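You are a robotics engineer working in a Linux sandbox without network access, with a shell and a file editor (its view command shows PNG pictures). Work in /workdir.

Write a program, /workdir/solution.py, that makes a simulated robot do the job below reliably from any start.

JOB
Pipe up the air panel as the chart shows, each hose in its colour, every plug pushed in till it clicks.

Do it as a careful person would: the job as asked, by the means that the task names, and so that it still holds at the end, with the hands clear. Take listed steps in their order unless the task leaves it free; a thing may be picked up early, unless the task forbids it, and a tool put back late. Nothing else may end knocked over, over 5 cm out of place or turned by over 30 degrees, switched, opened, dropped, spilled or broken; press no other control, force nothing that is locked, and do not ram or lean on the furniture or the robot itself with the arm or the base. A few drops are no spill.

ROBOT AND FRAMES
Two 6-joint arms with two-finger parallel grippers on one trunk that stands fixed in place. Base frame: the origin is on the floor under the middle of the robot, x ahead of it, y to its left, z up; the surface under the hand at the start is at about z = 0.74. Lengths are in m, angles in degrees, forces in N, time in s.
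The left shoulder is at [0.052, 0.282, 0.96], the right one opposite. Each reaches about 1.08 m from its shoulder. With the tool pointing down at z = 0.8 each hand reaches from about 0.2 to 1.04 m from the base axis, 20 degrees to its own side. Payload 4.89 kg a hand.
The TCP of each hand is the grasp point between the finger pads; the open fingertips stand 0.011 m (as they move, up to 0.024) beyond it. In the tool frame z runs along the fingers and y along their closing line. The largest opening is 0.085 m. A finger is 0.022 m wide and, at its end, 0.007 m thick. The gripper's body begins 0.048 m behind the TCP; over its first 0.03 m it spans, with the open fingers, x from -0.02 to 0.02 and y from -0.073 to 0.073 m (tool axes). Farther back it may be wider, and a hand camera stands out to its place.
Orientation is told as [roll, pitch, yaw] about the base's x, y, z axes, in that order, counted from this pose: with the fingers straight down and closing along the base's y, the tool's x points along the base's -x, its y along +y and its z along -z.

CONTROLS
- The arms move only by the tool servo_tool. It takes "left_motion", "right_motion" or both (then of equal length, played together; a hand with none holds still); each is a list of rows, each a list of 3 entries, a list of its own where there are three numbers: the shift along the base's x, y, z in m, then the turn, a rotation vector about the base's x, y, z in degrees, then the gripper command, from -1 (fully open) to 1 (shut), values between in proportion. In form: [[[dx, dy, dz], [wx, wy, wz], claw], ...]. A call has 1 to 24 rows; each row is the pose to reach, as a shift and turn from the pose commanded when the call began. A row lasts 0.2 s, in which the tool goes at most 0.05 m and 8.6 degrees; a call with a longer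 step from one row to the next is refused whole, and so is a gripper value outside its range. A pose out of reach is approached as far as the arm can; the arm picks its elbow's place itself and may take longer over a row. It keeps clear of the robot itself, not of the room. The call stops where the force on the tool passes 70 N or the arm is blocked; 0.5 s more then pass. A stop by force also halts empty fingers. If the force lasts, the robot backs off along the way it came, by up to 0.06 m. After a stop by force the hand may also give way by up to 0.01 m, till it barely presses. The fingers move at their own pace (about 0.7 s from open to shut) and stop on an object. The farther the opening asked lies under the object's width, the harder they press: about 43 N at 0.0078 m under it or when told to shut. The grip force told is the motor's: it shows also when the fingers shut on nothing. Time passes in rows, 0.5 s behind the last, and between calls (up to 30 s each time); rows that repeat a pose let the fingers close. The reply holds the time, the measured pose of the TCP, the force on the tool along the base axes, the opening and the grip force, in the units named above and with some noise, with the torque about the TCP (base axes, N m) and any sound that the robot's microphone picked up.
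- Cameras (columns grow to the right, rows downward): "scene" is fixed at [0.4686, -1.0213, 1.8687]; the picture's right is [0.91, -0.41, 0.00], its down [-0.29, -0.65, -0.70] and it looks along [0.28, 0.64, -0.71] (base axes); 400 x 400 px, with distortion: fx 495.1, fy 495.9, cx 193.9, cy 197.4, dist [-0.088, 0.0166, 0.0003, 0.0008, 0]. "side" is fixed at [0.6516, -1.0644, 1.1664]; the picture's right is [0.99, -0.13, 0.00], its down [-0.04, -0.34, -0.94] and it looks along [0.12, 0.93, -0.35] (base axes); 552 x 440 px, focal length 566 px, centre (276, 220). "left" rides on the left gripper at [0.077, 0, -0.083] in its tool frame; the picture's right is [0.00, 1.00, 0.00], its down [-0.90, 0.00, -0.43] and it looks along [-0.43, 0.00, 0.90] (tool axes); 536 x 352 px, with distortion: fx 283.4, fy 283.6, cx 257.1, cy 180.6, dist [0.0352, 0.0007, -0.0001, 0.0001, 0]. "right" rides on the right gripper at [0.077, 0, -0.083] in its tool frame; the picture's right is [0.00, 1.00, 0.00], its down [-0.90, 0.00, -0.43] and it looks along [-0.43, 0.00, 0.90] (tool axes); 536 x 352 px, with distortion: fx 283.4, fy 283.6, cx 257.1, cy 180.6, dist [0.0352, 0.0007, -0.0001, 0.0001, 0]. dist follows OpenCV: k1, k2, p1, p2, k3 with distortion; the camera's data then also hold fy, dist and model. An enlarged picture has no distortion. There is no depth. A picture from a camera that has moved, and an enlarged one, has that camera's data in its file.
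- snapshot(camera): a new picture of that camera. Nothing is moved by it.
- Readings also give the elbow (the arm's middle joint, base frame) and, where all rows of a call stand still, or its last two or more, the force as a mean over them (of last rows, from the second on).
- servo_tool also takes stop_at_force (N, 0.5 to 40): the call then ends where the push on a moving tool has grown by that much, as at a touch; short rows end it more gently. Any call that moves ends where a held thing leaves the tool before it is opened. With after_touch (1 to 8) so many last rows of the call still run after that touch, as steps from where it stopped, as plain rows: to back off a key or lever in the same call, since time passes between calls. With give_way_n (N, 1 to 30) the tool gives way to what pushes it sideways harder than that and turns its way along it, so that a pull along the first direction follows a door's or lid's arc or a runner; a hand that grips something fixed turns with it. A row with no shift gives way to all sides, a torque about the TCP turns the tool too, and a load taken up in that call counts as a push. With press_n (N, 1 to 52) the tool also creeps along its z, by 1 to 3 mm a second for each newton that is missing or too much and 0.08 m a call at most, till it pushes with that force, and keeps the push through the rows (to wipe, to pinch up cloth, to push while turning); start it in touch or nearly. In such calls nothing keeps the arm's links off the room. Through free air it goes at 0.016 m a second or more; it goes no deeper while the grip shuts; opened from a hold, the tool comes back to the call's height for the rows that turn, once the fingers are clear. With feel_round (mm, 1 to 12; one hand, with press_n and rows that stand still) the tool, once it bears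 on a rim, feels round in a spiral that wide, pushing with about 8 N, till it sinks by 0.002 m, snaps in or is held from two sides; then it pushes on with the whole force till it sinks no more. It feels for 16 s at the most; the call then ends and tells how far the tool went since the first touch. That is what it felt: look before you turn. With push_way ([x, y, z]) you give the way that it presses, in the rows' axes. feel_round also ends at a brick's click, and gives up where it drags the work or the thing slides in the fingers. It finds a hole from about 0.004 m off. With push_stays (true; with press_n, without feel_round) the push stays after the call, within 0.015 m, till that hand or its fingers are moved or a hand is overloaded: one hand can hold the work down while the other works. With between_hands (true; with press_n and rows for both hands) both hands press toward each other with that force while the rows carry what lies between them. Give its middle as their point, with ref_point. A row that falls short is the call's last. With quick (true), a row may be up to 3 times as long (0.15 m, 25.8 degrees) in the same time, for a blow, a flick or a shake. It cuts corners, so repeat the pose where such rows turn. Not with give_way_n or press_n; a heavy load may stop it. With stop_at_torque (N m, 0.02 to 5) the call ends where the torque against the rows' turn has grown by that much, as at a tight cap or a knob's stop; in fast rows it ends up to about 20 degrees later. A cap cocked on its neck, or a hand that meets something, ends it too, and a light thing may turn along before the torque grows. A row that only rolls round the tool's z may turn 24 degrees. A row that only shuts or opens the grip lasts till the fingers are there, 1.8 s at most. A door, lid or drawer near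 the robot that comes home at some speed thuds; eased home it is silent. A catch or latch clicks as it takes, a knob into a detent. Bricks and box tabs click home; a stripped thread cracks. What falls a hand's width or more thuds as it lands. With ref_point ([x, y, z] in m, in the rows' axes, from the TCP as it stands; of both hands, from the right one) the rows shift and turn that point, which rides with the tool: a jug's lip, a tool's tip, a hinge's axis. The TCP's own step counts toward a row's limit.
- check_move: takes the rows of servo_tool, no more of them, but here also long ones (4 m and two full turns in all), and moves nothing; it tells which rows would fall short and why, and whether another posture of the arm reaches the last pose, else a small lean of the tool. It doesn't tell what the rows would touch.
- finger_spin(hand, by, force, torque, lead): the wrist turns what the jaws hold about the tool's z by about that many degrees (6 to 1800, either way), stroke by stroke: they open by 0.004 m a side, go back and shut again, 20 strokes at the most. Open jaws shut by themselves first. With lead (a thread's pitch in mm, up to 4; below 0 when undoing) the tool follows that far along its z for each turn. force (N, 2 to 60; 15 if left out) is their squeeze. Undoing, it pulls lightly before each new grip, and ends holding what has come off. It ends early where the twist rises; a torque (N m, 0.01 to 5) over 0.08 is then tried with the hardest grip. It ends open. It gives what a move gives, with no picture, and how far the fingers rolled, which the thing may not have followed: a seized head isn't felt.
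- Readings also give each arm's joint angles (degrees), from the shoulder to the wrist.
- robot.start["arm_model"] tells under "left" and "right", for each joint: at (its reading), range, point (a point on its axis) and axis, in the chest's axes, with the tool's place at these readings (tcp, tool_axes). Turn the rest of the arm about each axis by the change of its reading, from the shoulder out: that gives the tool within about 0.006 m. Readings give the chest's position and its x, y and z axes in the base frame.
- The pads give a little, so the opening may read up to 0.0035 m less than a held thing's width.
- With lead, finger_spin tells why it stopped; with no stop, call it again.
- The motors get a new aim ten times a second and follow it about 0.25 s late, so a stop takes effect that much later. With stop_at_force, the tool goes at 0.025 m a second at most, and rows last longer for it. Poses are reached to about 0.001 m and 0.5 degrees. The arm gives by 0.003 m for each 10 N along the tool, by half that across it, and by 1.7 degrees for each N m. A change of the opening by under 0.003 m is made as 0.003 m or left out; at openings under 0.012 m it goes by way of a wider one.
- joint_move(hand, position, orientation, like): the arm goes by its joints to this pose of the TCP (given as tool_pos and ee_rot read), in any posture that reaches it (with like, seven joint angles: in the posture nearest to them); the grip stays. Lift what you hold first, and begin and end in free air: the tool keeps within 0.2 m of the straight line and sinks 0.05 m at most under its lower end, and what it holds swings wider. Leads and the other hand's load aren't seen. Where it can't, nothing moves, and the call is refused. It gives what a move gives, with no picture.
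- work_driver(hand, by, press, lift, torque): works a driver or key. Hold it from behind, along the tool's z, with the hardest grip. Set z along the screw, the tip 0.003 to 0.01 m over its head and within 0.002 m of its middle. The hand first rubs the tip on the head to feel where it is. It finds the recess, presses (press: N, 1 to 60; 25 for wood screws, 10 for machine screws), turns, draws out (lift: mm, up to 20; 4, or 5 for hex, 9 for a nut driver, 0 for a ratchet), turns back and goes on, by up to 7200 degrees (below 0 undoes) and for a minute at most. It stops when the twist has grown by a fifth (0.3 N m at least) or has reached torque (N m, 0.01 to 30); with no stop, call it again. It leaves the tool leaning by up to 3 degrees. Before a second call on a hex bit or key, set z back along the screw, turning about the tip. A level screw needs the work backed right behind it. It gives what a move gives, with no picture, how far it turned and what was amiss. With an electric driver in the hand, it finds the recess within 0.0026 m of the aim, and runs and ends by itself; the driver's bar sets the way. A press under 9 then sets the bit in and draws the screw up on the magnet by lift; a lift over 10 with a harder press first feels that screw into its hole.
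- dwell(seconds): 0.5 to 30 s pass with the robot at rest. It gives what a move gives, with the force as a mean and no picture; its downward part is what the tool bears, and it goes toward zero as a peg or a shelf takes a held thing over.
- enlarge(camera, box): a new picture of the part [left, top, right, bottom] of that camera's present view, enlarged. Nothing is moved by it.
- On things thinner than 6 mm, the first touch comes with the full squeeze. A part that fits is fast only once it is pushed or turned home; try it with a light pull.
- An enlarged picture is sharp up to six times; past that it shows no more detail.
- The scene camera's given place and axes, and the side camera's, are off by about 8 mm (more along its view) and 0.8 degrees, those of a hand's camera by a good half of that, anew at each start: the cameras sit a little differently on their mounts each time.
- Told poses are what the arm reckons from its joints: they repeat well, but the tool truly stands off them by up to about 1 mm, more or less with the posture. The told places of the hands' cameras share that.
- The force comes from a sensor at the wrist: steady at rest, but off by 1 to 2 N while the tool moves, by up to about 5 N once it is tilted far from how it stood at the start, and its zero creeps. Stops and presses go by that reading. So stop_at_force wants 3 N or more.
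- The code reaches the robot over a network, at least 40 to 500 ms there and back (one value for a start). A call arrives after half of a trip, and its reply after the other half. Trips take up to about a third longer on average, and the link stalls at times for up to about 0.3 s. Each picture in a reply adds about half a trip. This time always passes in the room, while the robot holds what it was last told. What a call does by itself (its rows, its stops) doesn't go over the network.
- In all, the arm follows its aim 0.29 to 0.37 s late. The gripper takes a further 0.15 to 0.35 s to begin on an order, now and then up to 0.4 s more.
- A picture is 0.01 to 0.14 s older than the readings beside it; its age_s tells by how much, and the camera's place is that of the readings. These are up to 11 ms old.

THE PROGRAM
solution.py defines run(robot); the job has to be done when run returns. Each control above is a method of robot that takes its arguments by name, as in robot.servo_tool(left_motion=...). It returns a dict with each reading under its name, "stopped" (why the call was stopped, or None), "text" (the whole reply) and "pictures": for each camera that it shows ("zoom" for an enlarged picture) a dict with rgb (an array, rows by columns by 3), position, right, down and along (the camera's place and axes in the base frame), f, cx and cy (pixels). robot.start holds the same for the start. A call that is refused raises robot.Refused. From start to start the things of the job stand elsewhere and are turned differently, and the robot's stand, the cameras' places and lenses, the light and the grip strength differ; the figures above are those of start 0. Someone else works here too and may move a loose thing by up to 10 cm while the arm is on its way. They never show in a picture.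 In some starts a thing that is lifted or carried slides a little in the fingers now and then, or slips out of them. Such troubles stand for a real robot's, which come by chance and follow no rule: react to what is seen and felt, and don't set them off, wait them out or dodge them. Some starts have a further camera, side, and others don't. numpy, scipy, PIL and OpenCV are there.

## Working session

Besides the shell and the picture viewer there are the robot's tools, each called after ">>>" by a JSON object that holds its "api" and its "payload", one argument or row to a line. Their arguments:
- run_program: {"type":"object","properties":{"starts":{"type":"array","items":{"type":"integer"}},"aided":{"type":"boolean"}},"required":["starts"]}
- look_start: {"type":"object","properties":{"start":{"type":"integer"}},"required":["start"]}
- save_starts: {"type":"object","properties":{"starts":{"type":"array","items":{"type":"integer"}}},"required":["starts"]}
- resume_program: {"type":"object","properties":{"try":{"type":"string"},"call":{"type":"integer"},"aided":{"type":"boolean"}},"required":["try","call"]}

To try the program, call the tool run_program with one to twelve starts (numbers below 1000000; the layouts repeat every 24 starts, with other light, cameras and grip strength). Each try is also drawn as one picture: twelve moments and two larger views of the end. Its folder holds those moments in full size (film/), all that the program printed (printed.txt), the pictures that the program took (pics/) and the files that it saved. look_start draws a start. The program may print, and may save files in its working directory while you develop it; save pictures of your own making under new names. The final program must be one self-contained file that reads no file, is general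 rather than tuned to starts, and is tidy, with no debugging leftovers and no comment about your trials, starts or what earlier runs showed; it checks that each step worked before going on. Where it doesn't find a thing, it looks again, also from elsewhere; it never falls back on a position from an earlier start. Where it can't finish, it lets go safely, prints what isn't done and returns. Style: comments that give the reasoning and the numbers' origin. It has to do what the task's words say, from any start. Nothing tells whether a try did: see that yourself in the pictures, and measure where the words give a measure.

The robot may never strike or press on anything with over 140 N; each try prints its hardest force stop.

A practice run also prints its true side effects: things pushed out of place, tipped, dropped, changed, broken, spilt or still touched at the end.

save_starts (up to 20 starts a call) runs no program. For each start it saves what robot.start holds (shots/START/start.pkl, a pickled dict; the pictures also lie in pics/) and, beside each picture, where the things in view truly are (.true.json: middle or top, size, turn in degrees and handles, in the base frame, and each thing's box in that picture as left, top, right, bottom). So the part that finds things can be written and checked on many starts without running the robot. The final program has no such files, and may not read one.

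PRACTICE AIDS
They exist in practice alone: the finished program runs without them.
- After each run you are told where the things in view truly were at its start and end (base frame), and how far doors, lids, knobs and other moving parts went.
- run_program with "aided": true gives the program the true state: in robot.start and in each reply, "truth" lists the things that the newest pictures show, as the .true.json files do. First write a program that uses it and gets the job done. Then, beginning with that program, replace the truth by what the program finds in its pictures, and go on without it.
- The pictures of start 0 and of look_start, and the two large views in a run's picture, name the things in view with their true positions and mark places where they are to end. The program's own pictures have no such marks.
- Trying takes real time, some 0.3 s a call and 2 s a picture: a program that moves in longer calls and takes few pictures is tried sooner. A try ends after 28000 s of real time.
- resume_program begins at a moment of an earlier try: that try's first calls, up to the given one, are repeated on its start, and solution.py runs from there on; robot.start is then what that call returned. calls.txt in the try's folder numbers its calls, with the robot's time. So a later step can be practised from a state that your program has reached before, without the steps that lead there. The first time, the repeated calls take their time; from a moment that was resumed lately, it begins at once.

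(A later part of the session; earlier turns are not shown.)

View /workdir/runs/026_start262/film.png

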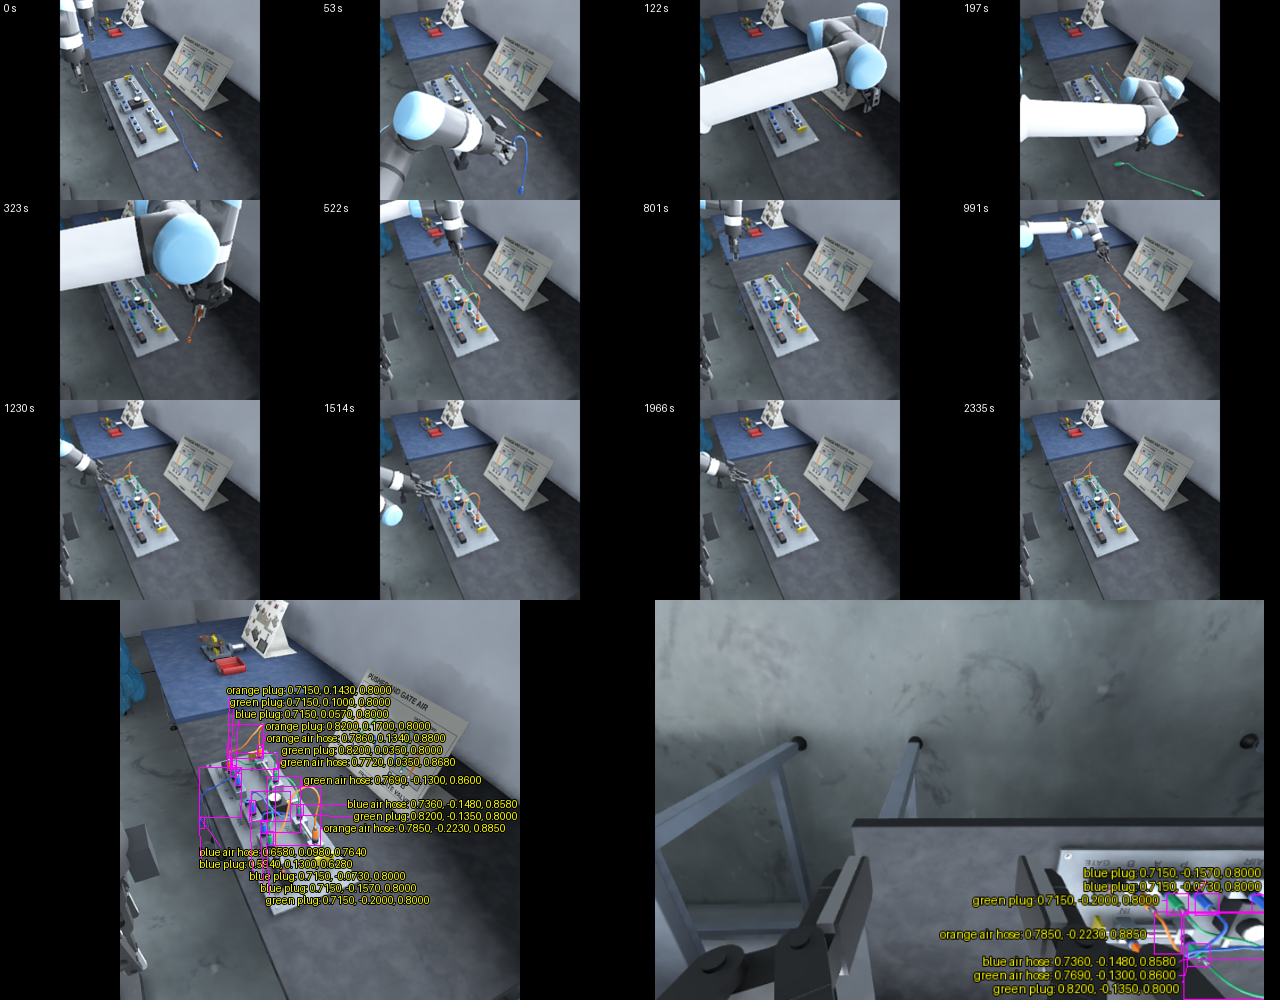

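```bash
cd /workdir; sed -n 1,430p src/p5.py
```

```text
# ---------------------------------------------------------------------------------------------
# One arm getting about and looking round
# ---------------------------------------------------------------------------------------------

def straight(start, end):
    """Poses 2 cm apart along the straight way from start to end."""
    count = int(dist(start[0], end[0]) / 0.02) + 1
    return [blend(start, end, (k + 1) / count) for k in range(count)]


def shifted(pose, shift):
    return pose[0] + shift, pose[1]


class Scout:
    """An arm that knows the room: it plans its ways and finds things."""

    def __init__(self, arm, room):
        self.arm, self.room, self.side = arm, room, arm.side
        self.panel = None

    def joints_along(self, poses):
        """Joint angles from the present aim through these poses, each leg straight in the
        joints; None if a pose is out of reach."""
        marks = [self.arm.linkage.inverse(pose) for pose in poses]
        if any(mark is None for mark in marks):
            return None
        start = self.arm.linkage.inverse(self.arm.aim, -1)
        marks = [self.arm.joints() if start is None else start] + marks
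        legs = [np.linspace(a, b, int(np.abs(b - a).max() / 2) + 2)[1:] for a, b in zip(marks, marks[1:])]
        return np.concatenate([marks[:1]] + legs)

    def drive(self, choices, pace=1.0):
        """Go the first of these ways that is as clear as its two ends allow, else the clearest."""
        best, least = None, np.inf
        for poses in choices:
            joints = self.joints_along(poses)
            if joints is None:
                continue
            hard, soft = self.room.clearance(self.arm, joints, max(self.arm.opening, self.arm.width()))
            lack = [max(min(0.016, gaps[0], gaps[-1]) - 0.001 - gaps.min(), 0) for gaps in (hard, soft)]
            if (hard.min() > 0 or not lack[0]) and 10 * lack[0] + lack[1] < least:
                best, least = joints, 10 * lack[0] + lack[1]
            if least < 0.005:
                break
        if best is None:
            raise Setback(f"the {self.arm.name} arm has no clear way")
        if least >= 0.005: note('TIGHT way', least)  #DBG
        tcp, axes, _ = self.arm.linkage.forward(best[1:])
        self.arm.go(zip(tcp, axes), pace)

    def reachable(self, pose):
        """The pose, drawn toward the arm's foot as far as it takes to be reached."""
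        back = unit((self.arm.linkage.foot - pose[0]) * [1, 1, 0])
        for distance in np.arange(0, 0.3, 0.02):
            if self.arm.linkage.inverse(shifted(pose, back * distance), 1) is not None:
                return shifted(pose, back * distance)
        return pose

    def raised(self, pose, height):
        lift = (self.panel.bench if self.panel else BENCH_Z) + height - pose[0][2]
        return self.reachable(shifted(pose, UP * lift)) if lift > 0 else pose

    def travel(self, pose, hop=False):
        """Go to a pose over the top of the fitted hoses; a short hop may stay low."""
        start = self.arm.aim
        choices = []
        for height in (0,) * hop + (ARCH_H + 0.05, ARCH_H + 0.13, ARCH_H + 0.21):
            up, over = self.raised(start, height), self.raised(pose, height)
            choices += [straight(start, up) + [over] + straight(over, pose), [up, over, pose]]
        self.drive(choices)

    def park(self):
        """Out of the other arm's way, and clear of the bench."""
        self.travel((np.array([0.45, 0.55 * self.side, 1.1]), slanted(0, 0)))

    def vantage(self, target, distance, azimuths, tilt):
        """A pose that faces the target, tilted more than asked only where reach demands it."""
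        for lean, farther, azimuth in itertools.product(range(tilt, 56, 5), (1, 1.2), azimuths):
            pose = self.arm.facing(slanted(azimuth, lean), target, distance * farther)
            if np.all(self.room.room_at(self.arm, pose, self.arm.opening, 2) > [0.02, 0]):
                return pose
        return None

    def visit(self, target, distance, azimuths, tilt, hop=False):
        """Go and face a target; tells whether that could be done."""
        pose = self.vantage(target, distance, azimuths, tilt)
        if pose is not None:
            self.travel(pose, hop)
        return pose is not None

    def locate_panel(self):
        """Find the panel, and calibrate this hand's camera on its ports."""
        arm, side = self.arm, self.side
        TAG[0] = 'over'  #DBG
        if self.room.panel:
            spots = [self.room.panel.at(0.05, 0.1 * side + v, PORT_H) for v in (0, -0.1, 0.1)]
        else:
            spots = [[x, y * side, BENCH_Z + PORT_H] for x in (0.72, 0.55, 0.88) for y in (0.15, -0.05, 0.35)]
        for spot in spots:
            if self.visit(np.array(spot), 0.42, [0], 0):
                views = [arm.snapshot()]
                panel = find_panel(views[0])
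                if panel:
                    break
        else:
            raise Setback("the panel was not found")
        self.room.panel = panel
        # Views from three sides tell a shift of the mount from a turn; a near one fixes its depth.
        TAG[0] = 'cal'  #DBG
        middle = panel.at(0.05, 0.11 * side, PORT_H)
        for azimuth, tilt, distance in ((90 * side, -30, 0.32), (-80 * side, 25, 0.30), (0, 30, 0.27)):
            if self.visit(middle, distance, [panel.yaw + azimuth], tilt):
                views.append(arm.look(middle, 0.12))
        near = panel.port((side, "A"))
        if self.visit(near, 0.17, [panel.yaw], 10, hop=True):
            views.append(arm.look(near, 0.045))
        fix = arm.fix
        for within in (0.012, 0.003):
            sightings = []
            for view, key in itertools.product([View(view.picture, fix) for view in views], PORTS):
                mouth = None if key in self.room.filled else find_mouth(view, panel.port(key), within)
                if mouth is not None:
                    sightings.append((view.picture, key, view.project(mouth)))
            if len(sightings) < 10 or len({id(picture) for picture, _, _ in sightings}) < 3:
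                raise Setback("too few ports were seen to calibrate the camera")
            fix, panel, miss = calibrate(sightings, panel)
            note('cal', len(sightings), fix, panel.origin, panel.yaw, miss)  #DBG
        if miss > 0.001:
            raise Setback("the views of the panel do not agree")
        arm.fix, self.panel, self.room.panel = fix, panel, panel
        dump(kind='cal', arm=arm.name, origin=panel.origin, yaw=panel.yaw)  #DBG

    def study_chart(self):
        """Read the chart behind the panel; returns its list of (colour, port, port)."""
        TAG[0] = 'chart'  #DBG
        for v, distance in ((0, 0.55), (-0.15, 0.6), (0.15, 0.6), (0, 0.45), (-0.35, 0.6), (0.35, 0.6)):
            target = self.panel.at(0.45, v, 0.11)
            if self.visit(target, distance, [self.panel.yaw], 35):
                found = read_chart(self.arm.snapshot(), self.panel.bench)
                found = found or read_chart(self.arm.look(target, 0.22), self.panel.bench)
                if found:
                    self.room.chart, wiring = found
                    dump(kind='chart', origin=found[0].origin, yaw=found[0].yaw)  #DBG
                    return wiring
        raise Setback("the chart could not be read")

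    def scan(self, spot, distance, border):
        """A view of a spot from as steeply above as can be; None if there is no such pose."""
        self.arm.opening = Arm.FULL_OPENING     # keeps the fingers at the picture's corners
        toward = azimuth_of(spot - self.arm.linkage.foot)
        if not self.visit(spot, distance, [self.panel.yaw, toward], -10):
            return None
        return self.room.veiled(self.arm.look(spot, border))

    def examine(self, plug, sight, azimuth):
        """Measure a plug from close by. Returns it and points of what lies round it.

        Two views from 0.1 apart give its height and pitch too: it may lie on another hose, or
        be held up at the back by its own.
        """
        arm = self.arm
        arm.opening = 0.07
        for distance in (0.2, 0.28, 0.36):
            middle = self.vantage(plug.centre, distance, [azimuth, self.panel.yaw], -20)
            if middle:
                poses = [self.reachable(shifted(middle, d * middle[1][:, 1])) for d in (-0.05, 0.05)]
                if all(np.all(self.room.room_at(arm, pose, arm.opening) > [0.012, 0]) for pose in poses):
                    break
        else:
            raise Setback("the plug can't be seen from close by")
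        views = []
        for pose in poses:
            self.travel(pose, hop=bool(views))
            views.append(self.room.veiled(arm.look([plug.centre, plug.centre + 0.03 * sight], 0.048)))
        seen = pinpoint(views, plug, sight)
        if seen is None:
            raise Setback("the plug is not where it was seen")
        floor = self.panel.floor(seen.centre)
        if abs(seen.centre[2] - floor - BODY_FLAT) < 0.0015 and abs(seen.pitch()) < 4:
            seen = Plug.lying(seen.colour, [*seen.centre[:2], floor + BODY_FLAT], azimuth_of(seen.axis))
        # Seen from one side, a raised plug seems to lie beside its true place.
        view = views[-1]
        place = view.at_height(view.project(seen.centre), floor + BODY_FLAT)
        seeming = Plug.lying(seen.colour, place, azimuth_of(seen.axis))
        return seen, clutter_round(seeming, *find_lying(view, self.panel))


# ---------------------------------------------------------------------------------------------
# One arm fitting hoses
# ---------------------------------------------------------------------------------------------

HOME = np.zeros(3), np.eye(3)
STEM_LEN = TIP - BODY_HALF
GRIPPED = 0.0115, 0.0165    # a body's 13 to 15 mm, with what the pads give
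AJAR = 0.026                # frees a body by 5 mm a side, and still fits between its neighbours
SEATED = 0.0015             # a plug that is not quite home stands 2 mm or more off the ring
# Which ways the hand may face, outward from straight ahead, at a port with hoses round it: the
# front row is served from the front, the second from the outer side, where it is still free.
AZIMUTHS = (20, 0, 35, -20, -40), (-90, -75, -105, -60, -45, -120)


class Fitter(Scout):
    """An arm that takes plugs and puts them into ports."""

    def __init__(self, arm, room):
        super().__init__(arm, room)
        self.held = None        # the plug in the hand, in tool axes
        self.laid = False       # whether the hose in work was last put down beside the panel
        self.fetched = False    # whether it has just been raked in or drawn out
        self.failed = []        # where taking a plug has gone wrong
        self.unsure = set()     # ports that have to be looked at before going on

    def outboard(self, u, v, height=0.0):
        """A place on this arm's half, v counted outward."""
        return self.panel.at(u, v * self.side, height)

    def trail_end(self, key):
        """Where a hose's loose end should lie once the other is in this port: outward of it, in
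        line with the lane between the two rows of ports."""
        return self.outboard(0.05, abs(PORTS[key][1]) + 0.255)

    def done_beyond(self, colour):
        """Whether the other half has its hose of this colour already."""
        return any(key[0] != self.side and held == colour for key, held in self.room.filled.items())

    # Taking a plug -----------------------------------------------------------------------------

    def choose(self, colour, spots, distance, border, rate):
        """Scan spots for the plug that is best to take. Returns the cost, and the plug with the
        line of sight it was seen on and the hand's azimuth, or None if there is none.
        rate(view, plug) is the extra cost of taking a plug.

        The longer the search, the costlier a plug it settles for.
        """
        best = np.inf, None
        for spot, enough in zip(spots, itertools.chain([0.7, 4], itertools.repeat(AWKWARD))):
            view = self.scan(spot, distance, border)
            plugs, hoses = find_lying(view, self.panel) if view else ([], {})
            note('scan', spot, [(p.colour, self.panel.local(p.centre).round(3).tolist(), round(azimuth_of(p.axis)), round(float(p.doubt), 1), round(float(p.score), 2)) for p in plugs])  #DBG
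            for plug in plugs:
                extra = rate(view, plug) if plug.colour == colour else np.inf
                if extra < np.inf:
                    cost, grasp = best_grasp(self.arm, self.room, plug, clutter_round(plug, plugs, hoses))
                    # A plug that seems out of reach among the fixtures may in fact lie on them.
                    cost = min(cost, 15) + plug.doubt + extra
                    cost += (2.5 + plug.doubt) * sum(dist(plug.centre, p) < 0.03 for p in self.failed)
                    note('option', plug.centre, round(cost, 2), grasp and (grasp.twist, grasp.tilt, grasp.direct))  #DBG
                    if cost < best[0]:
                        best = cost, (plug, unit(view.position - plug.centre),
                                      grasp.azimuth if grasp else self.panel.yaw)
            if best[0] < enough:
                break
        return best

    def trespass(self, plug):
        """The extra cost of taking a plug whose hose may be the other half's.

        A hose lies nearly straight, so its middle is half its length behind a plug. One that
        lies toward the other half is left to the other arm, unless that has its own already.
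        """
        middle = self.panel.local(plug.centre - plug.axis * (HOSE_LEN / 2 + TAIL))[1] * self.side
        return 0 if self.done_beyond(plug.colour) else 100 * max(0.07 - middle, 0)

    def choose_hose(self, colour):
        """Either end of this half's loose hose of a colour."""
        def rate(_, plug):
            # Where its hose is hidden or out of the picture, a plug may point either way.
            return max(self.trespass(plug), self.trespass(plug.flipped()) * (plug.doubt >= 2))

        TAG[0] = 'survey ' + colour  #DBG
        # A scan takes in about 0.3 by 0.45: first behind the panel, then beside and on it, and
        # last the bench's far corner, its end and the other half.
        places = [(0.24, 0.42), (0.24, 0.10), (0.02, 0.46), (0.02, 0.14),
                  (0.42, 0.55), (0.2, 0.68), (0.2, -0.2)]
        if self.laid:
            places.insert(0, places.pop(2))
        return self.choose(colour, [self.outboard(*place) for place in places], 0.40, 0.15, rate)

    def choose_end(self, colour, anchor):
        """The loose end of the hose that hangs on the port anchor."""
        top = self.panel.port(anchor) + UP * (BODY_HALF + TAIL)

        def rate(view, plug):
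            # A raised plug seems farther off than it is; 0.04 allows for that.
            if dist(plug.centre, top) > HOSE_LEN + TAIL + 0.04:
                return np.inf
            if joined(view, colour, plug.centre, top):
                return 0
            # Where the hose can't be traced, a plug near the middle may be the other half's.
            alone = self.done_beyond(colour) or self.panel.local(plug.centre)[1] * self.side > 0.17
            return 5 if alone else np.inf

        TAG[0] = 'end ' + colour  #DBG
        foot = self.panel.at(*PORTS[anchor])
        spots = [foot + 0.15 * level(self.panel.yaw + a * self.side) for a in (80, 20, -40, -100, 160)]
        return self.choose(colour, spots, 0.38, 0.15, rate)

    def take(self, plug, sight, azimuth, trespass=np.inf):
        """Grip a plug and lift it a little; tells whether it can go straight to its port.
        trespass is the most that is put up with once the plug is seen from close by."""
        arm = self.arm
        TAG[0] = 'close ' + plug.colour  #DBG
        self.failed.append(plug.centre)
        seen, clutter = self.examine(plug, sight, azimuth)
        if self.trespass(seen) > trespass:
            raise Setback("the plug turns out to be the other half's")
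        _, grasp = best_grasp(arm, self.room, seen, clutter)
        cost = _  #DBG
        if grasp is None:
            raise Setback("the plug can't be reached")
        note('grasp', self.panel.local(seen.centre), round(azimuth_of(seen.axis)), round(seen.pitch()), 'moved', seen.centre - plug.centre, round(cost, 2), grasp.twist, grasp.tilt, round(grasp.opening, 3), grasp.direct)  #DBG
        dump(kind='grasp', plug=pl(seen), pose=grasp.pose)  #DBG
        arm.opening = grasp.opening
        self.travel(grasp.backed(0.03), hop=True)
        arm.go([grasp.backed(0.016)])
        arm.follow([grasp.pose], stop_at_force=5)
        note('down', arm.pose()[0] - grasp.pose[0])  #DBG
        if (arm.pose()[0] - grasp.pose[0]) @ grasp.up > 0.0055:
            raise Setback("the fingers came down on something")
        arm.grip(0)
        if not GRIPPED[0] < arm.width() < GRIPPED[1]:
            raise Setback(f"the fingers shut to {arm.width() * 1000:.0f} mm, which is no plug")
        self.held = seen.carried(arm.pose(), HOME)
        arm.go([shifted(arm.aim, 0.02 * UP)], 0.5)
        TAG[0] = 'held'  #DBG
        self.measure(may_be_reversed=True)
        self.failed.pop()
        return self.fit_to_plug_in()

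    def plug(self):
        """The held plug in the base frame."""
        return self.held.carried(HOME, self.arm.pose())

    def measure(self, may_be_reversed=False):
        """Find how the plug sits between the pads now."""
        self.held = between_pads(self.held, self.arm.width())
        prior = self.plug()
        view = self.arm.look(prior.at([[-TAIL - 0.002, 0, 0], [TIP, 0, 0]]), 0.007)
        if may_be_reversed and hose_behind(view, prior) < -0.12:
            prior = prior.flipped()
        plug, share = fit_held(view, prior)
        note('measure', round(share, 2), (plug.centre - prior.centre) @ prior.axes * 1000, turn_between(prior.axes, plug.axes) @ prior.axes, 'w', self.arm.width(), 'behind', round(hose_behind(view, plug), 2))  #DBG
        dump(kind='measure', plug=pl(plug), share=share)  #DBG
        if share < 0.35:
            raise Setback("the plug does not show between the fingers")
        self.held = plug.carried(self.arm.pose(), HOME)

    def slant(self):
        """The angle from the fingers' direction to the held plug's, toward the camera."""
        return np.degrees(np.arctan2(self.held.axis[0], self.held.axis[2]))

    def fit_to_plug_in(self):
        """Whether the plug sits so that it can be pushed home: at a slant that keeps the hand
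        off the panel, with the pads over enough of the body and not far past its front."""
        pad = np.array([[x, 0, PAD_END] for x in (-PAD_HALF, PAD_HALF)]) - self.held.centre
        body = self.held.centre + np.outer(np.arange(-0.0115, 0.012, 0.001), self.held.axis)
        covered_mm = np.sum((np.abs(body[:, 0]) < PAD_HALF) & (body[:, 2] < PAD_END))
        note('hold', 'slant', round(self.slant()), 'covered', covered_mm, 'past', round(((pad @ self.held.axis).max() - BODY_HALF) * 1000, 1))  #DBG
        return 28 < self.slant() < 64 and covered_mm >= 5 and (pad @ self.held.axis).max() < BODY_HALF + 0.006

    # Carrying it -------------------------------------------------------------------------------

    def heading(self):
        """The hand's azimuth, as slanted takes it."""
        return azimuth_of(np.cross(self.arm.aim[1][:, 1], UP))

    def holding(self, azimuth, pitch, centre):
        """The pose that has the held plug's centre there, its stem pitch degrees below level and
        its hose leaving toward azimuth."""
        if self.slant() > 0:
            axes = slanted(azimuth, self.slant() - 90 + pitch)
        else:
            axes = slanted(azimuth + 180, self.slant() + 90 - pitch)
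        return centre - axes @ self.held.centre, axes

    def over_port(self, azimuth, mouth, height):
        """The pose that stands the held plug with its tip so high over a port's mouth."""
        _, axes = self.holding(azimuth, 90, mouth)
        return mouth + UP * height - axes @ self.held.tip(), axes

    def approach(self, key, azimuths):
        """The first of these azimuths from which the held plug can be pushed home there."""
        azimuths, port = self.panel.yaw + self.side * np.array(azimuths), self.panel.port(key)
        gaps = [min(self.room.room_at(self.arm, self.over_port(azimuth, port, height), AJAR, 2, key)[0]
                    for height in (-STEM_LEN, 0.06)) for azimuth in azimuths]
        note('approach', key, np.round(gaps, 4))  #DBG
        best = np.argmax(np.minimum(gaps, 0.008))
        if gaps[best] < 0.001:
            raise Setback("the plug sits so that it can't be brought to its port")
        return azimuths[best]

    def lift_clear(self):
        """Lift the held plug till the hose's other end hangs free, and stand the hand upright."""
        start = self.arm.aim
        up = self.raised(start, 0.18)
        top = self.raised((start[0], slanted(self.heading(), 0)), 0.37)
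        self.drive([straight(start, up) + [top], [up, top]], 0.7)

    def trail(self, key, azimuth):
        """Bring a hanging hose's upper plug to its port, and so lay the rest of it out.

        The hose bows over from the upright plug, and its end hangs 0.055 ahead of it and 0.255
        below, swinging by some 0.04. The bench ends 0.09 in front of the ports and 0.65 to the
        side, so the end is landed well inside that. The hand comes down at a slant, which tips
        the lower plug over outward, and drags it in low till it is in line with the lane.
        """
        u, v = np.abs(PORTS[key])
        aside = 0.055 * (level(self.panel.yaw) - level(azimuth))
        far = self.outboard(0.04, 0.53) + aside
        high = self.raised((far, slanted(azimuth, 0)), 0.37)
        self.drive([[high, self.holding(azimuth, 90, far + 0.29 * UP)]], 0.6)
        watch_side(self.arm, 'hang')  #DBG
        low = PORT_H + TIP + 0.018
        way = [self.outboard(0.01, 0.46, 0.21) + aside, self.outboard(-0.02, 0.40, 0.14),
               self.outboard(-0.02, 0.33, low), self.outboard(u, v, low)]
        self.drive([[self.holding(azimuth, 90, point + rise * UP) for point in way]
                    for rise in (0, 0.05)], 0.5)

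    def near_anchor(self, anchor, toward):
        """A point for the held plug that leaves the hose slack: a pull of 8 N unseats the plug
        at its other end."""
        port = self.panel.port(anchor)
        return port + 0.16 * unit((toward - port) * [1, 1, 0]) + 0.12 * UP

    def bring_round(self, anchor, key, azimuth):
        """Bring a hose's second plug over its port, on an arc round the first so that the hose
        keeps a wide bend. A half turn goes by the front, where the hose stays ahead of the hand."""
```

```bash
cd /workdir; sed -n 431,836p src/p5.py
```

```text
        start, foot, port = self.arm.aim, self.panel.port(anchor), self.panel.port(key)
        bearing = azimuth_of(start[0] - foot)
        sweep = self.side * ((self.side * (azimuth_of(port - foot) - bearing) + 150) % 360 - 150)
        swing = (azimuth - self.heading() + 180) % 360 - 180

        def along(t, rise):
            radius = np.interp(t, (0, 1), (0.16, dist(port, foot)))
            height = 0.12 + rise if t < 1 else TIP + 0.06
            return self.holding(azimuth - (1 - t) * swing, np.interp(t, (0, 0.6), (40, 90)),
                                foot + radius * level(bearing + t * sweep) + height * UP)

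        first = straight(start, shifted(start, 0.04 * UP))
        self.drive([first + [self.reachable(along(t, rise)) for t in np.linspace(0, 1, 5)]
                    for rise in (0, 0.04)], 0.6)

    def lay_down(self, anchor):
        """Lay the held plug where it can be taken straight to a port, its hose drawn out behind."""
        arm, start = self.arm, self.arm.aim
        if anchor is None:
            self.lift_clear()
            spot, azimuth = self.outboard(0.01, 0.38), self.panel.yaw + 40 * self.side
            first = []
            points = [spot + out * level(azimuth) + high * UP
                      for out, high in ((0.30, 0.35), (0.29, 0.28), (0.18, 0.14))]
        else:
            spot, azimuth = self.trail_end(anchor), self.panel.yaw - 90 * self.side
            first = straight(start, shifted(start, 0.04 * UP))
            points = [self.near_anchor(anchor, toward) for toward in (start[0], spot)]
        spot[2] = self.panel.floor(spot) + BODY_FLAT
        down = self.holding(azimuth, 0, spot)
        upright = slanted(azimuth + 180 * (self.slant() < 0), 0)
        way = [self.reachable((point, upright)) for point in points]
        self.drive([first + way + [shifted(down, 0.03 * UP)]], 0.6)
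        arm.follow([shifted(down, -0.002 * UP)], stop_at_force=4)
        arm.grip(AJAR)
        self.held, self.laid = None, anchor is None
        arm.go([shifted(arm.aim, 0.04 * UP)], 0.6)

    # Fetching a loose end out of an awkward place ----------------------------------------------

    def rake(self, plug):
        """Draw a loose plug toward the arm, with the shut fingers behind its hose.

        For a grip the hand must stand across the hose. For this it may point outward, which
        reaches 0.1 farther and keeps it off the chart.
        """
        arm, bench = self.arm, self.panel.bench
        self.failed.append(plug.centre)
        out = level(azimuth_of(plug.axis) + 90)
        out *= np.sign(out @ (plug.centre - arm.linkage.foot))
        for pull, behind, tilt, beyond, flip in itertools.product(
                (0.10, 0.05), (0.04, 0.07, 0.0), range(10, 66, 9), (0.025, 0.015), (1, -1)):
            axes = slanted(azimuth_of(flip * out), flip * tilt)
            heel = plug.centre - behind * plug.axis + beyond * out
            start = np.append(heel[:2], bench + 0.0005) - axes @ [flip * PAD_HALF, 0, PAD_END], axes
            end = shifted(start, -(pull + beyond) * out)
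            if all(np.all(self.room.room_at(arm, pose, 0.006, 1) > [0.003, -0.025])
                   for pose in [shifted(start, 0.03 * UP), start] + straight(start, end)):
                break
        else:
            raise Setback("there is no room to rake the hose in")
        note('rake', plug.centre, pull, behind, beyond, tilt, flip)  #DBG
        arm.opening = 0.006
        self.travel(shifted(start, 0.03 * UP))
        # Felt for, the bench's height is surer than the 4 mm that the hose stands over it.
        arm.follow([shifted(start, -0.002 * UP)], stop_at_force=3)
        arm.go([shifted(arm.aim, 0.0005 * UP)])
        watch_side(self.arm, 'rake0')  #DBG
        arm.follow([shifted(arm.aim, end[0] - start[0])], stop_at_force=12)
        watch_side(self.arm, 'rake1')  #DBG
        arm.go([shifted(arm.aim, 0.04 * UP)], 0.6)

    def pinches(self, colour, anchor):
        """Poses in which the fingers can take the hose that hangs on the port anchor, each with
        the length of hose up to there; the farthest from the port come first."""
        arm, step = self.arm, 0.008
        arm.opening = Arm.FULL_OPENING
        TAG[0] = 'trace'  #DBG
        spot, views = self.panel.at(*PORTS[anchor]), []
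        for tilt, aside in ((20, 0), (-10, -0.07), (-10, 0.07)):
            pose = self.vantage(spot, 0.38, [self.panel.yaw], tilt)
            if pose is None:
                raise Setback("the hose can't be seen from three places")
            self.travel(self.reachable(shifted(pose, aside * pose[1][:, 1])), hop=True)
            views.append(arm.look(spot, 0.17))
        points = trace_hose(views, colour, self.panel.port(anchor) + UP * (BODY_HALF + TAIL), step)
        dump(kind='trace', points=points)  #DBG
        # Under 0.1 from the port a grip has no say over the end; the last 0.03 are the plug's.
        for k in range(min(len(points) - 3, int((HOSE_LEN - 0.03) / step)), int(0.1 / step), -1):
            onward = unit(points[k + 2] - points[k - 2])
            if (points[k, 2] > self.panel.bench - 0.002 and abs(onward[2]) < 0.85
                    and self.panel.local(points[k])[1] * self.side > 0.03):
                tips = max(points[k, 2] - 0.010, self.panel.floor(points[k]) + 0.0005)
                for flip in (0, 180):
                    pose = np.append(points[k, :2], tips + PAD_END), slanted(azimuth_of(onward) + flip, 0)
                    if np.all(self.room.room_at(arm, pose, 0.024, 2) > [0.003, -0.025]):
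                        yield pose, flip, k * step

    def draw_out(self, colour, anchor):
        """Take a hose by its length and swing it out beside the panel. This is for an end that
        can't be taken where it is: among the fixtures, or hanging over the bench's edge."""
        arm, foot = self.arm, self.panel.at(*PORTS[anchor])
        outward = azimuth_of(self.trail_end(anchor) - foot)
        for pose, flip, length in self.pinches(colour, anchor):
            # It goes round by the back, away from the edge, with a quarter of the length slack.
            bearing, facing = azimuth_of(pose[0] - foot), azimuth_of(np.cross(pose[1][:, 1], UP))
            sweep = self.side * ((self.side * (outward - bearing) + 130) % 360 - 130)
            swing = sweep + (outward + flip - facing - sweep + 180) % 360 - 180
            hub = foot + UP * (PORT_H + BODY_HALF + TAIL + 0.35 * length)
            arc = [(hub + 0.65 * length * level(bearing + t * sweep), slanted(facing + t * swing, 0))
                   for t in np.linspace(0, 1, 5)]
            joints = [arm.linkage.inverse(point, 2) for point in [pose] + arc]
            if all(q is not None for q in joints) and np.abs(np.diff(joints, axis=0)).max() < 120:
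                break
        else:
            raise Setback("the hose can't be taken anywhere")
        note('pinch', self.panel.local(pose[0]), round(facing), flip, length, 'sweep', round(sweep), round(swing))  #DBG
        arm.opening = 0.024
        self.travel(shifted(pose, 0.03 * UP))
        arm.follow([pose], stop_at_force=5)
        arm.grip(0)
        if not 0.0012 < arm.width() < 0.006:
            raise Setback(f"the fingers shut to {arm.width() * 1000:.0f} mm, which is no hose")
        # The farther out the grip, the lower it has to come for the plug to rest on the bench.
        downs = [(np.append(arc[-1][0][:2], self.panel.bench + PAD_END + height), arc[-1][1])
                 for height in np.arange(0.5 * (HOSE_LEN - length), 0.15, 0.01)]
        down = next((pose for pose in downs if self.room.room_at(arm, pose, 0.024)[0] > 0.008), arc[-1])
        self.drive([[shifted(pose, 0.03 * UP)] + arc + [down]], 0.5)
        watch_side(self.arm, 'drawn')  #DBG
        arm.grip(0.024)
        arm.go([shifted(arm.aim, 0.05 * UP)], 0.6)

    # Plugging it in ----------------------------------------------------------------------------

    def line_up(self, key, azimuth):
        """Stand the held plug's tip 7 mm over the port's mouth; returns where the mouth is.

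        Plug and ring are measured from one pose, so errors in the camera's place drop out.
        """
        arm, port = self.arm, self.panel.port(key)
        TAG[0] = f'port {key}'  #DBG
        mouth = port
        arm.go([self.over_port(azimuth, mouth, 0.010)], 0.5)
        for _ in range(3):
            self.measure()
            home = self.over_port(azimuth, port, -STEM_LEN)
            if not self.fit_to_plug_in() or self.room.room_at(arm, home, AJAR, but=key)[0] < 0:
                raise Setback("the plug has slid so that it can't be pushed home")
            view = arm.look(port, 0.018)
            seen, share = fit_ring(view, port)
            note('ring', (seen - port) @ turn(UP, azimuth) * 1000, round(share, 2))  #DBG
            dump(kind='ring', seen=seen, port=port, share=share, azimuth=azimuth)  #DBG
            if share > 0.5:
                # The ring's size tells its distance only about as well as the calibration does.
                sight = unit(seen - view.position)
                mouth = seen - 0.5 * sight * ((seen - port) @ sight)
            wanted = self.over_port(azimuth, mouth, 0.007)
            miss = dist(wanted[0], arm.pose()[0])
            swing = np.linalg.norm(turn_between(wanted[1], arm.pose()[1]))
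            arm.go([wanted], 0.5)
            if miss < 0.007 and swing < 7:
                break
        return mouth

    def press(self, distance):
        """Push the held plug down by at most so far; tells whether it clicked.

        The catch takes about 14 N, and push fits up to 30. Under that push the arm gives by up
        to 7 mm and a weak grip lets the plug creep, so a harder push goes a little farther.
        """
        for force, more in ((22, distance + 0.006), (34, 0.006)):
            self.arm.follow([shifted(self.arm.aim, -UP * more)], stop_at_force=force)
            note('push', force, self.plug().tip()[2] - self.panel.bench - PORT_H, self.arm.heard(), self.arm.width(), self.arm.reading[self.arm.name + '_finger_force'])  #DBG
            if "snap" in self.arm.heard():
                return True
            if self.arm.width() < GRIPPED[0]:
                break
        return False

    def push_home(self, key, azimuth):
        """Put the held plug into a port and push till it clicks."""
        arm = self.arm

        def depth():
            return mouth[2] - self.plug().tip()[2]

        for spiral in (2, 3, 4):
            mouth = self.line_up(key, azimuth)
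            # The stem slides in for 5 mm with under 7 N; a hard push on the rim would throw it
            # out of the fingers. So it is tried gently, and felt for if it bears on the rim.
            arm.follow([self.over_port(azimuth, mouth, -0.007)], stop_at_force=7)
            note('probe', depth(), (self.plug().tip() - mouth) @ turn(UP, azimuth) * 1000, (arm.force() @ turn(UP, azimuth)).round(1))  #DBG
            if depth() < 0.0028:
                arm.servo([arm.aim] * 2, press_n=9, push_way=[0, 0, -1], feel_round=spiral)
                note('felt', depth(), (self.plug().tip() - mouth) @ turn(UP, azimuth) * 1000)  #DBG
                # The spiral may go on with the tip already caught, which cants the plug so that
                # it jams. The aim is true to a millimetre, so any more drift is taken back.
                drift = (self.plug().tip() - mouth) * [1, 1, 0]
                if "snap" not in arm.heard() and np.linalg.norm(drift) > 0.0012:
                    arm.follow([shifted(arm.aim, 0.0006 * unit(drift) - drift)])
            if "snap" in arm.heard() or (depth() > 0.0028 and self.press(STEM_LEN - depth())):
                return
            if arm.width() < GRIPPED[0]:
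                raise Setback("the plug slipped out of the fingers")
            arm.follow([shifted(arm.aim, UP * (depth() + 0.010))], stop_at_force=12)
        raise Setback("the plug did not click")

    def let_go(self):
        """Open a little, and draw the fingers back the way they point."""
        self.arm.grip(AJAR)
        self.held = None
        self.arm.go([shifted(self.arm.aim, 0.02 * UP - 0.06 * self.arm.aim[1][:, 2])], 0.6)

    def plug_in(self, key, azimuth):
        self.unsure.add(key)
        self.push_home(key, azimuth)
        self.room.filled[key] = self.held.colour
        self.let_go()

    # Checking the work -------------------------------------------------------------------------

    def lift_at(self, key, colour):
        """How far the plug in a port stands off its ring; infinite if there is none.

        The gap only shows in a flat view. Since a hose may hide it, bad news is checked from
        other sides.
        """
        arm, mouth = self.arm, self.panel.port(key)
        middle, lifts = mouth + BODY_HALF * UP, []
        TAG[0] = f'seat {key}'  #DBG
        for azimuth in (None, 0, -22, 22):
            if azimuth is None:
                # Right after letting go, the hand is already in a good place.
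                camera = arm.camera()
                sight = middle - camera.position
                placed = (np.linalg.norm(sight) < 0.23 and angle_between(sight, -UP) > 58
                          and angle_between(sight * [1, 1, 0], level(self.heading())) < 6)
            else:
                arm.opening = 0.06
                # The second row is seen from farther off, since the hand stays in front of the first.
                distance = 0.2 + 1.1 * PORTS[key][0]
                placed = self.visit(middle, distance, [self.panel.yaw + azimuth * self.side], 53, hop=True)
            if placed:
                lifts.append(fit_seated(arm.look(middle, 0.03), mouth, colour))
                note('lift', key, azimuth, round(lifts[-1] * 1000, 1))  #DBG
                if lifts[-1] < SEATED:
                    break
        if not lifts:
            raise Setback(f"port {key[1]} can't be seen")
        return min(lifts)

    def reseat(self, key, colour, lift):
        """Take hold of a plug that stands proud of its port, and push it home. The catch clicks
        only if it had let go altogether, so it is the next look that tells."""
        arm, model = self.arm, Plug.lying(colour, UP, 0)
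        self.held = model.carried(Grasp(model, 0, 0, -45, 0, 0).pose, HOME)
        try:
            azimuth = self.approach(key, AZIMUTHS[PORTS[key][0] > 0])
            pose = self.over_port(azimuth, self.panel.port(key), lift - STEM_LEN)
            arm.opening = AJAR
            self.travel(shifted(pose, 0.02 * UP - 0.06 * pose[1][:, 2]), hop=True)
            arm.follow([pose], stop_at_force=6)
            if dist(arm.pose()[0], pose[0]) < 0.004:
                arm.grip(0)
                if GRIPPED[0] < arm.width() < GRIPPED[1]:
                    self.press(lift)
            self.let_go()
        finally:
            self.held = None

    def verify(self, key, colour):
        """Look at a port and note what it holds; a plug that is not home is pushed again."""
        lift = self.lift_at(key, colour)
        self.room.filled.pop(key, None)
        if lift < np.inf:
            self.room.filled[key] = colour
        if SEATED <= lift < np.inf:
            self.reseat(key, colour, lift)
        else:
            self.unsure.discard(key)

    # A whole hose ------------------------------------------------------------------------------

    def fit_first(self, colour, key):
        cost, choice = self.choose_hose(colour)
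        if choice is None:
            raise Setback("no plug of its colour was found")
        # An awkward plug gets its turn only once fetching it out has not helped.
        self.fetched = cost > AWKWARD and not self.fetched
        if self.fetched:
            return self.rake(choice[0])
        direct = self.take(*choice, trespass=cost + 3)
        self.laid = False
        if not direct:
            return self.lay_down(None)
        azimuth = self.approach(key, (0, -20, 20, -40, -60))
        self.lift_clear()
        self.trail(key, azimuth)
        self.plug_in(key, azimuth)

    def fit_second(self, colour, anchor, key):
        cost, choice = self.choose_end(colour, anchor)
        self.fetched = choice is None or (cost > AWKWARD and not self.fetched)
        if self.fetched:
            return self.draw_out(colour, anchor)
        if not self.take(*choice):
            return self.lay_down(anchor)
        azimuth = self.approach(key, AZIMUTHS[PORTS[key][0] > 0])
        self.bring_round(anchor, key, azimuth)
        self.plug_in(key, azimuth)

    def recover(self, anchor=None):
        """After a setback, get the hand empty and free."""
        arm = self.arm
        if self.held is not None and arm.width() > GRIPPED[0]:
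            with suppress(Setback):
                return self.lay_down(anchor)
        self.held = None
        with suppress(Setback):
            arm.grip(max(AJAR, arm.width()))
            arm.follow([self.reachable(shifted(arm.aim, 0.04 * UP))], 0.6)

    def insist(self, step, tries=3):
        """Do a step that needs an empty hand, again after a setback; the last one is passed on."""
        for _ in range(tries - 1):
            try:
                return step()
            except Setback as setback:
                print(f"{setback}; trying again")
                self.recover()
        return step()

    def fit_hose(self, colour, ends):
        """Work on a hose till both ends are seen to be home, or till the tries are used up.
        Each step starts from what the ports are known to hold, so any of them can be repeated."""
        self.failed, self.fetched = [], False
        # Four steps do a hose when all goes well.
        for _ in range(16):
            anchor = next((key for key in ends if key in self.room.filled), None)
            empty = [key for key in ends if key not in self.room.filled]
            unsure = [key for key in ends if key in self.unsure]
            try:
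                if unsure:
                    self.verify(unsure[0], colour)
                elif anchor is None:
                    self.fit_first(colour, ends[0])
                elif empty:
                    self.fit_second(colour, anchor, empty[0])
                else:
                    return
            except Setback as setback:
                print(f"{colour} hose {ends[0][1]}-{ends[1][1]}: {setback}")
                note('SETBACK', setback)  #DBG
                watch_side(self.arm, 'setback')  #DBG
                self.recover(anchor)


# ---------------------------------------------------------------------------------------------
# The job
# ---------------------------------------------------------------------------------------------

def in_working_order(wiring):
    """The chart's hoses as (colour, ends).

    A hose starts at its outermost port in the front row, so that its other end can be laid
    beside the panel. The innermost go first: the hand then never reaches across a fitted one.
    """
    hoses = [(colour, sorted(ends, key=lambda key: (PORTS[key][0], -abs(PORTS[key][1]))))
             for colour, *ends in wiring]
    return sorted(hoses, key=lambda hose: abs(PORTS[hose[1][0]][1]))


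def pipe_up(fitters):
    """Fit all hoses. Since work on one may tug at the others, go over them all again till a
    round finds nothing to do."""
    hoses = None
    fitters[1].insist(fitters[1].park)
    for _ in range(4):
        grips = [fitter.arm.grips for fitter in fitters]
        for fitter in fitters:
            if fitter.panel is None:
                fitter.insist(fitter.locate_panel)
            hoses = hoses or in_working_order(fitter.insist(fitter.study_chart))
            for colour, ends in hoses:
                if ends[0][0] == fitter.side:
                    fitter.unsure.update(key for key in ends if key in fitter.room.filled)
                    fitter.fit_hose(colour, ends)
            fitter.insist(fitter.park)
        if grips == [fitter.arm.grips for fitter in fitters]:
            break


def run(robot):
    room = Room()
    fitters = [Fitter(Arm(robot, name), room) for name in ("right", "left")]
    try:
        pipe_up(fitters)
    except Setback as setback:
        print(f"Giving up: {setback}")
        for fitter in fitters:
            fitter.recover()
            with suppress(Setback):
                fitter.park()
    missing = [f"{'pusher' if key[0] > 0 else 'gate'} {key[1]}" for key in PORTS
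               if key not in room.filled or any(key in fitter.unsure for fitter in fitters)]
    print("Not done: " + ", ".join(missing) if missing else "All plugs clicked and were seen to be home.")
```

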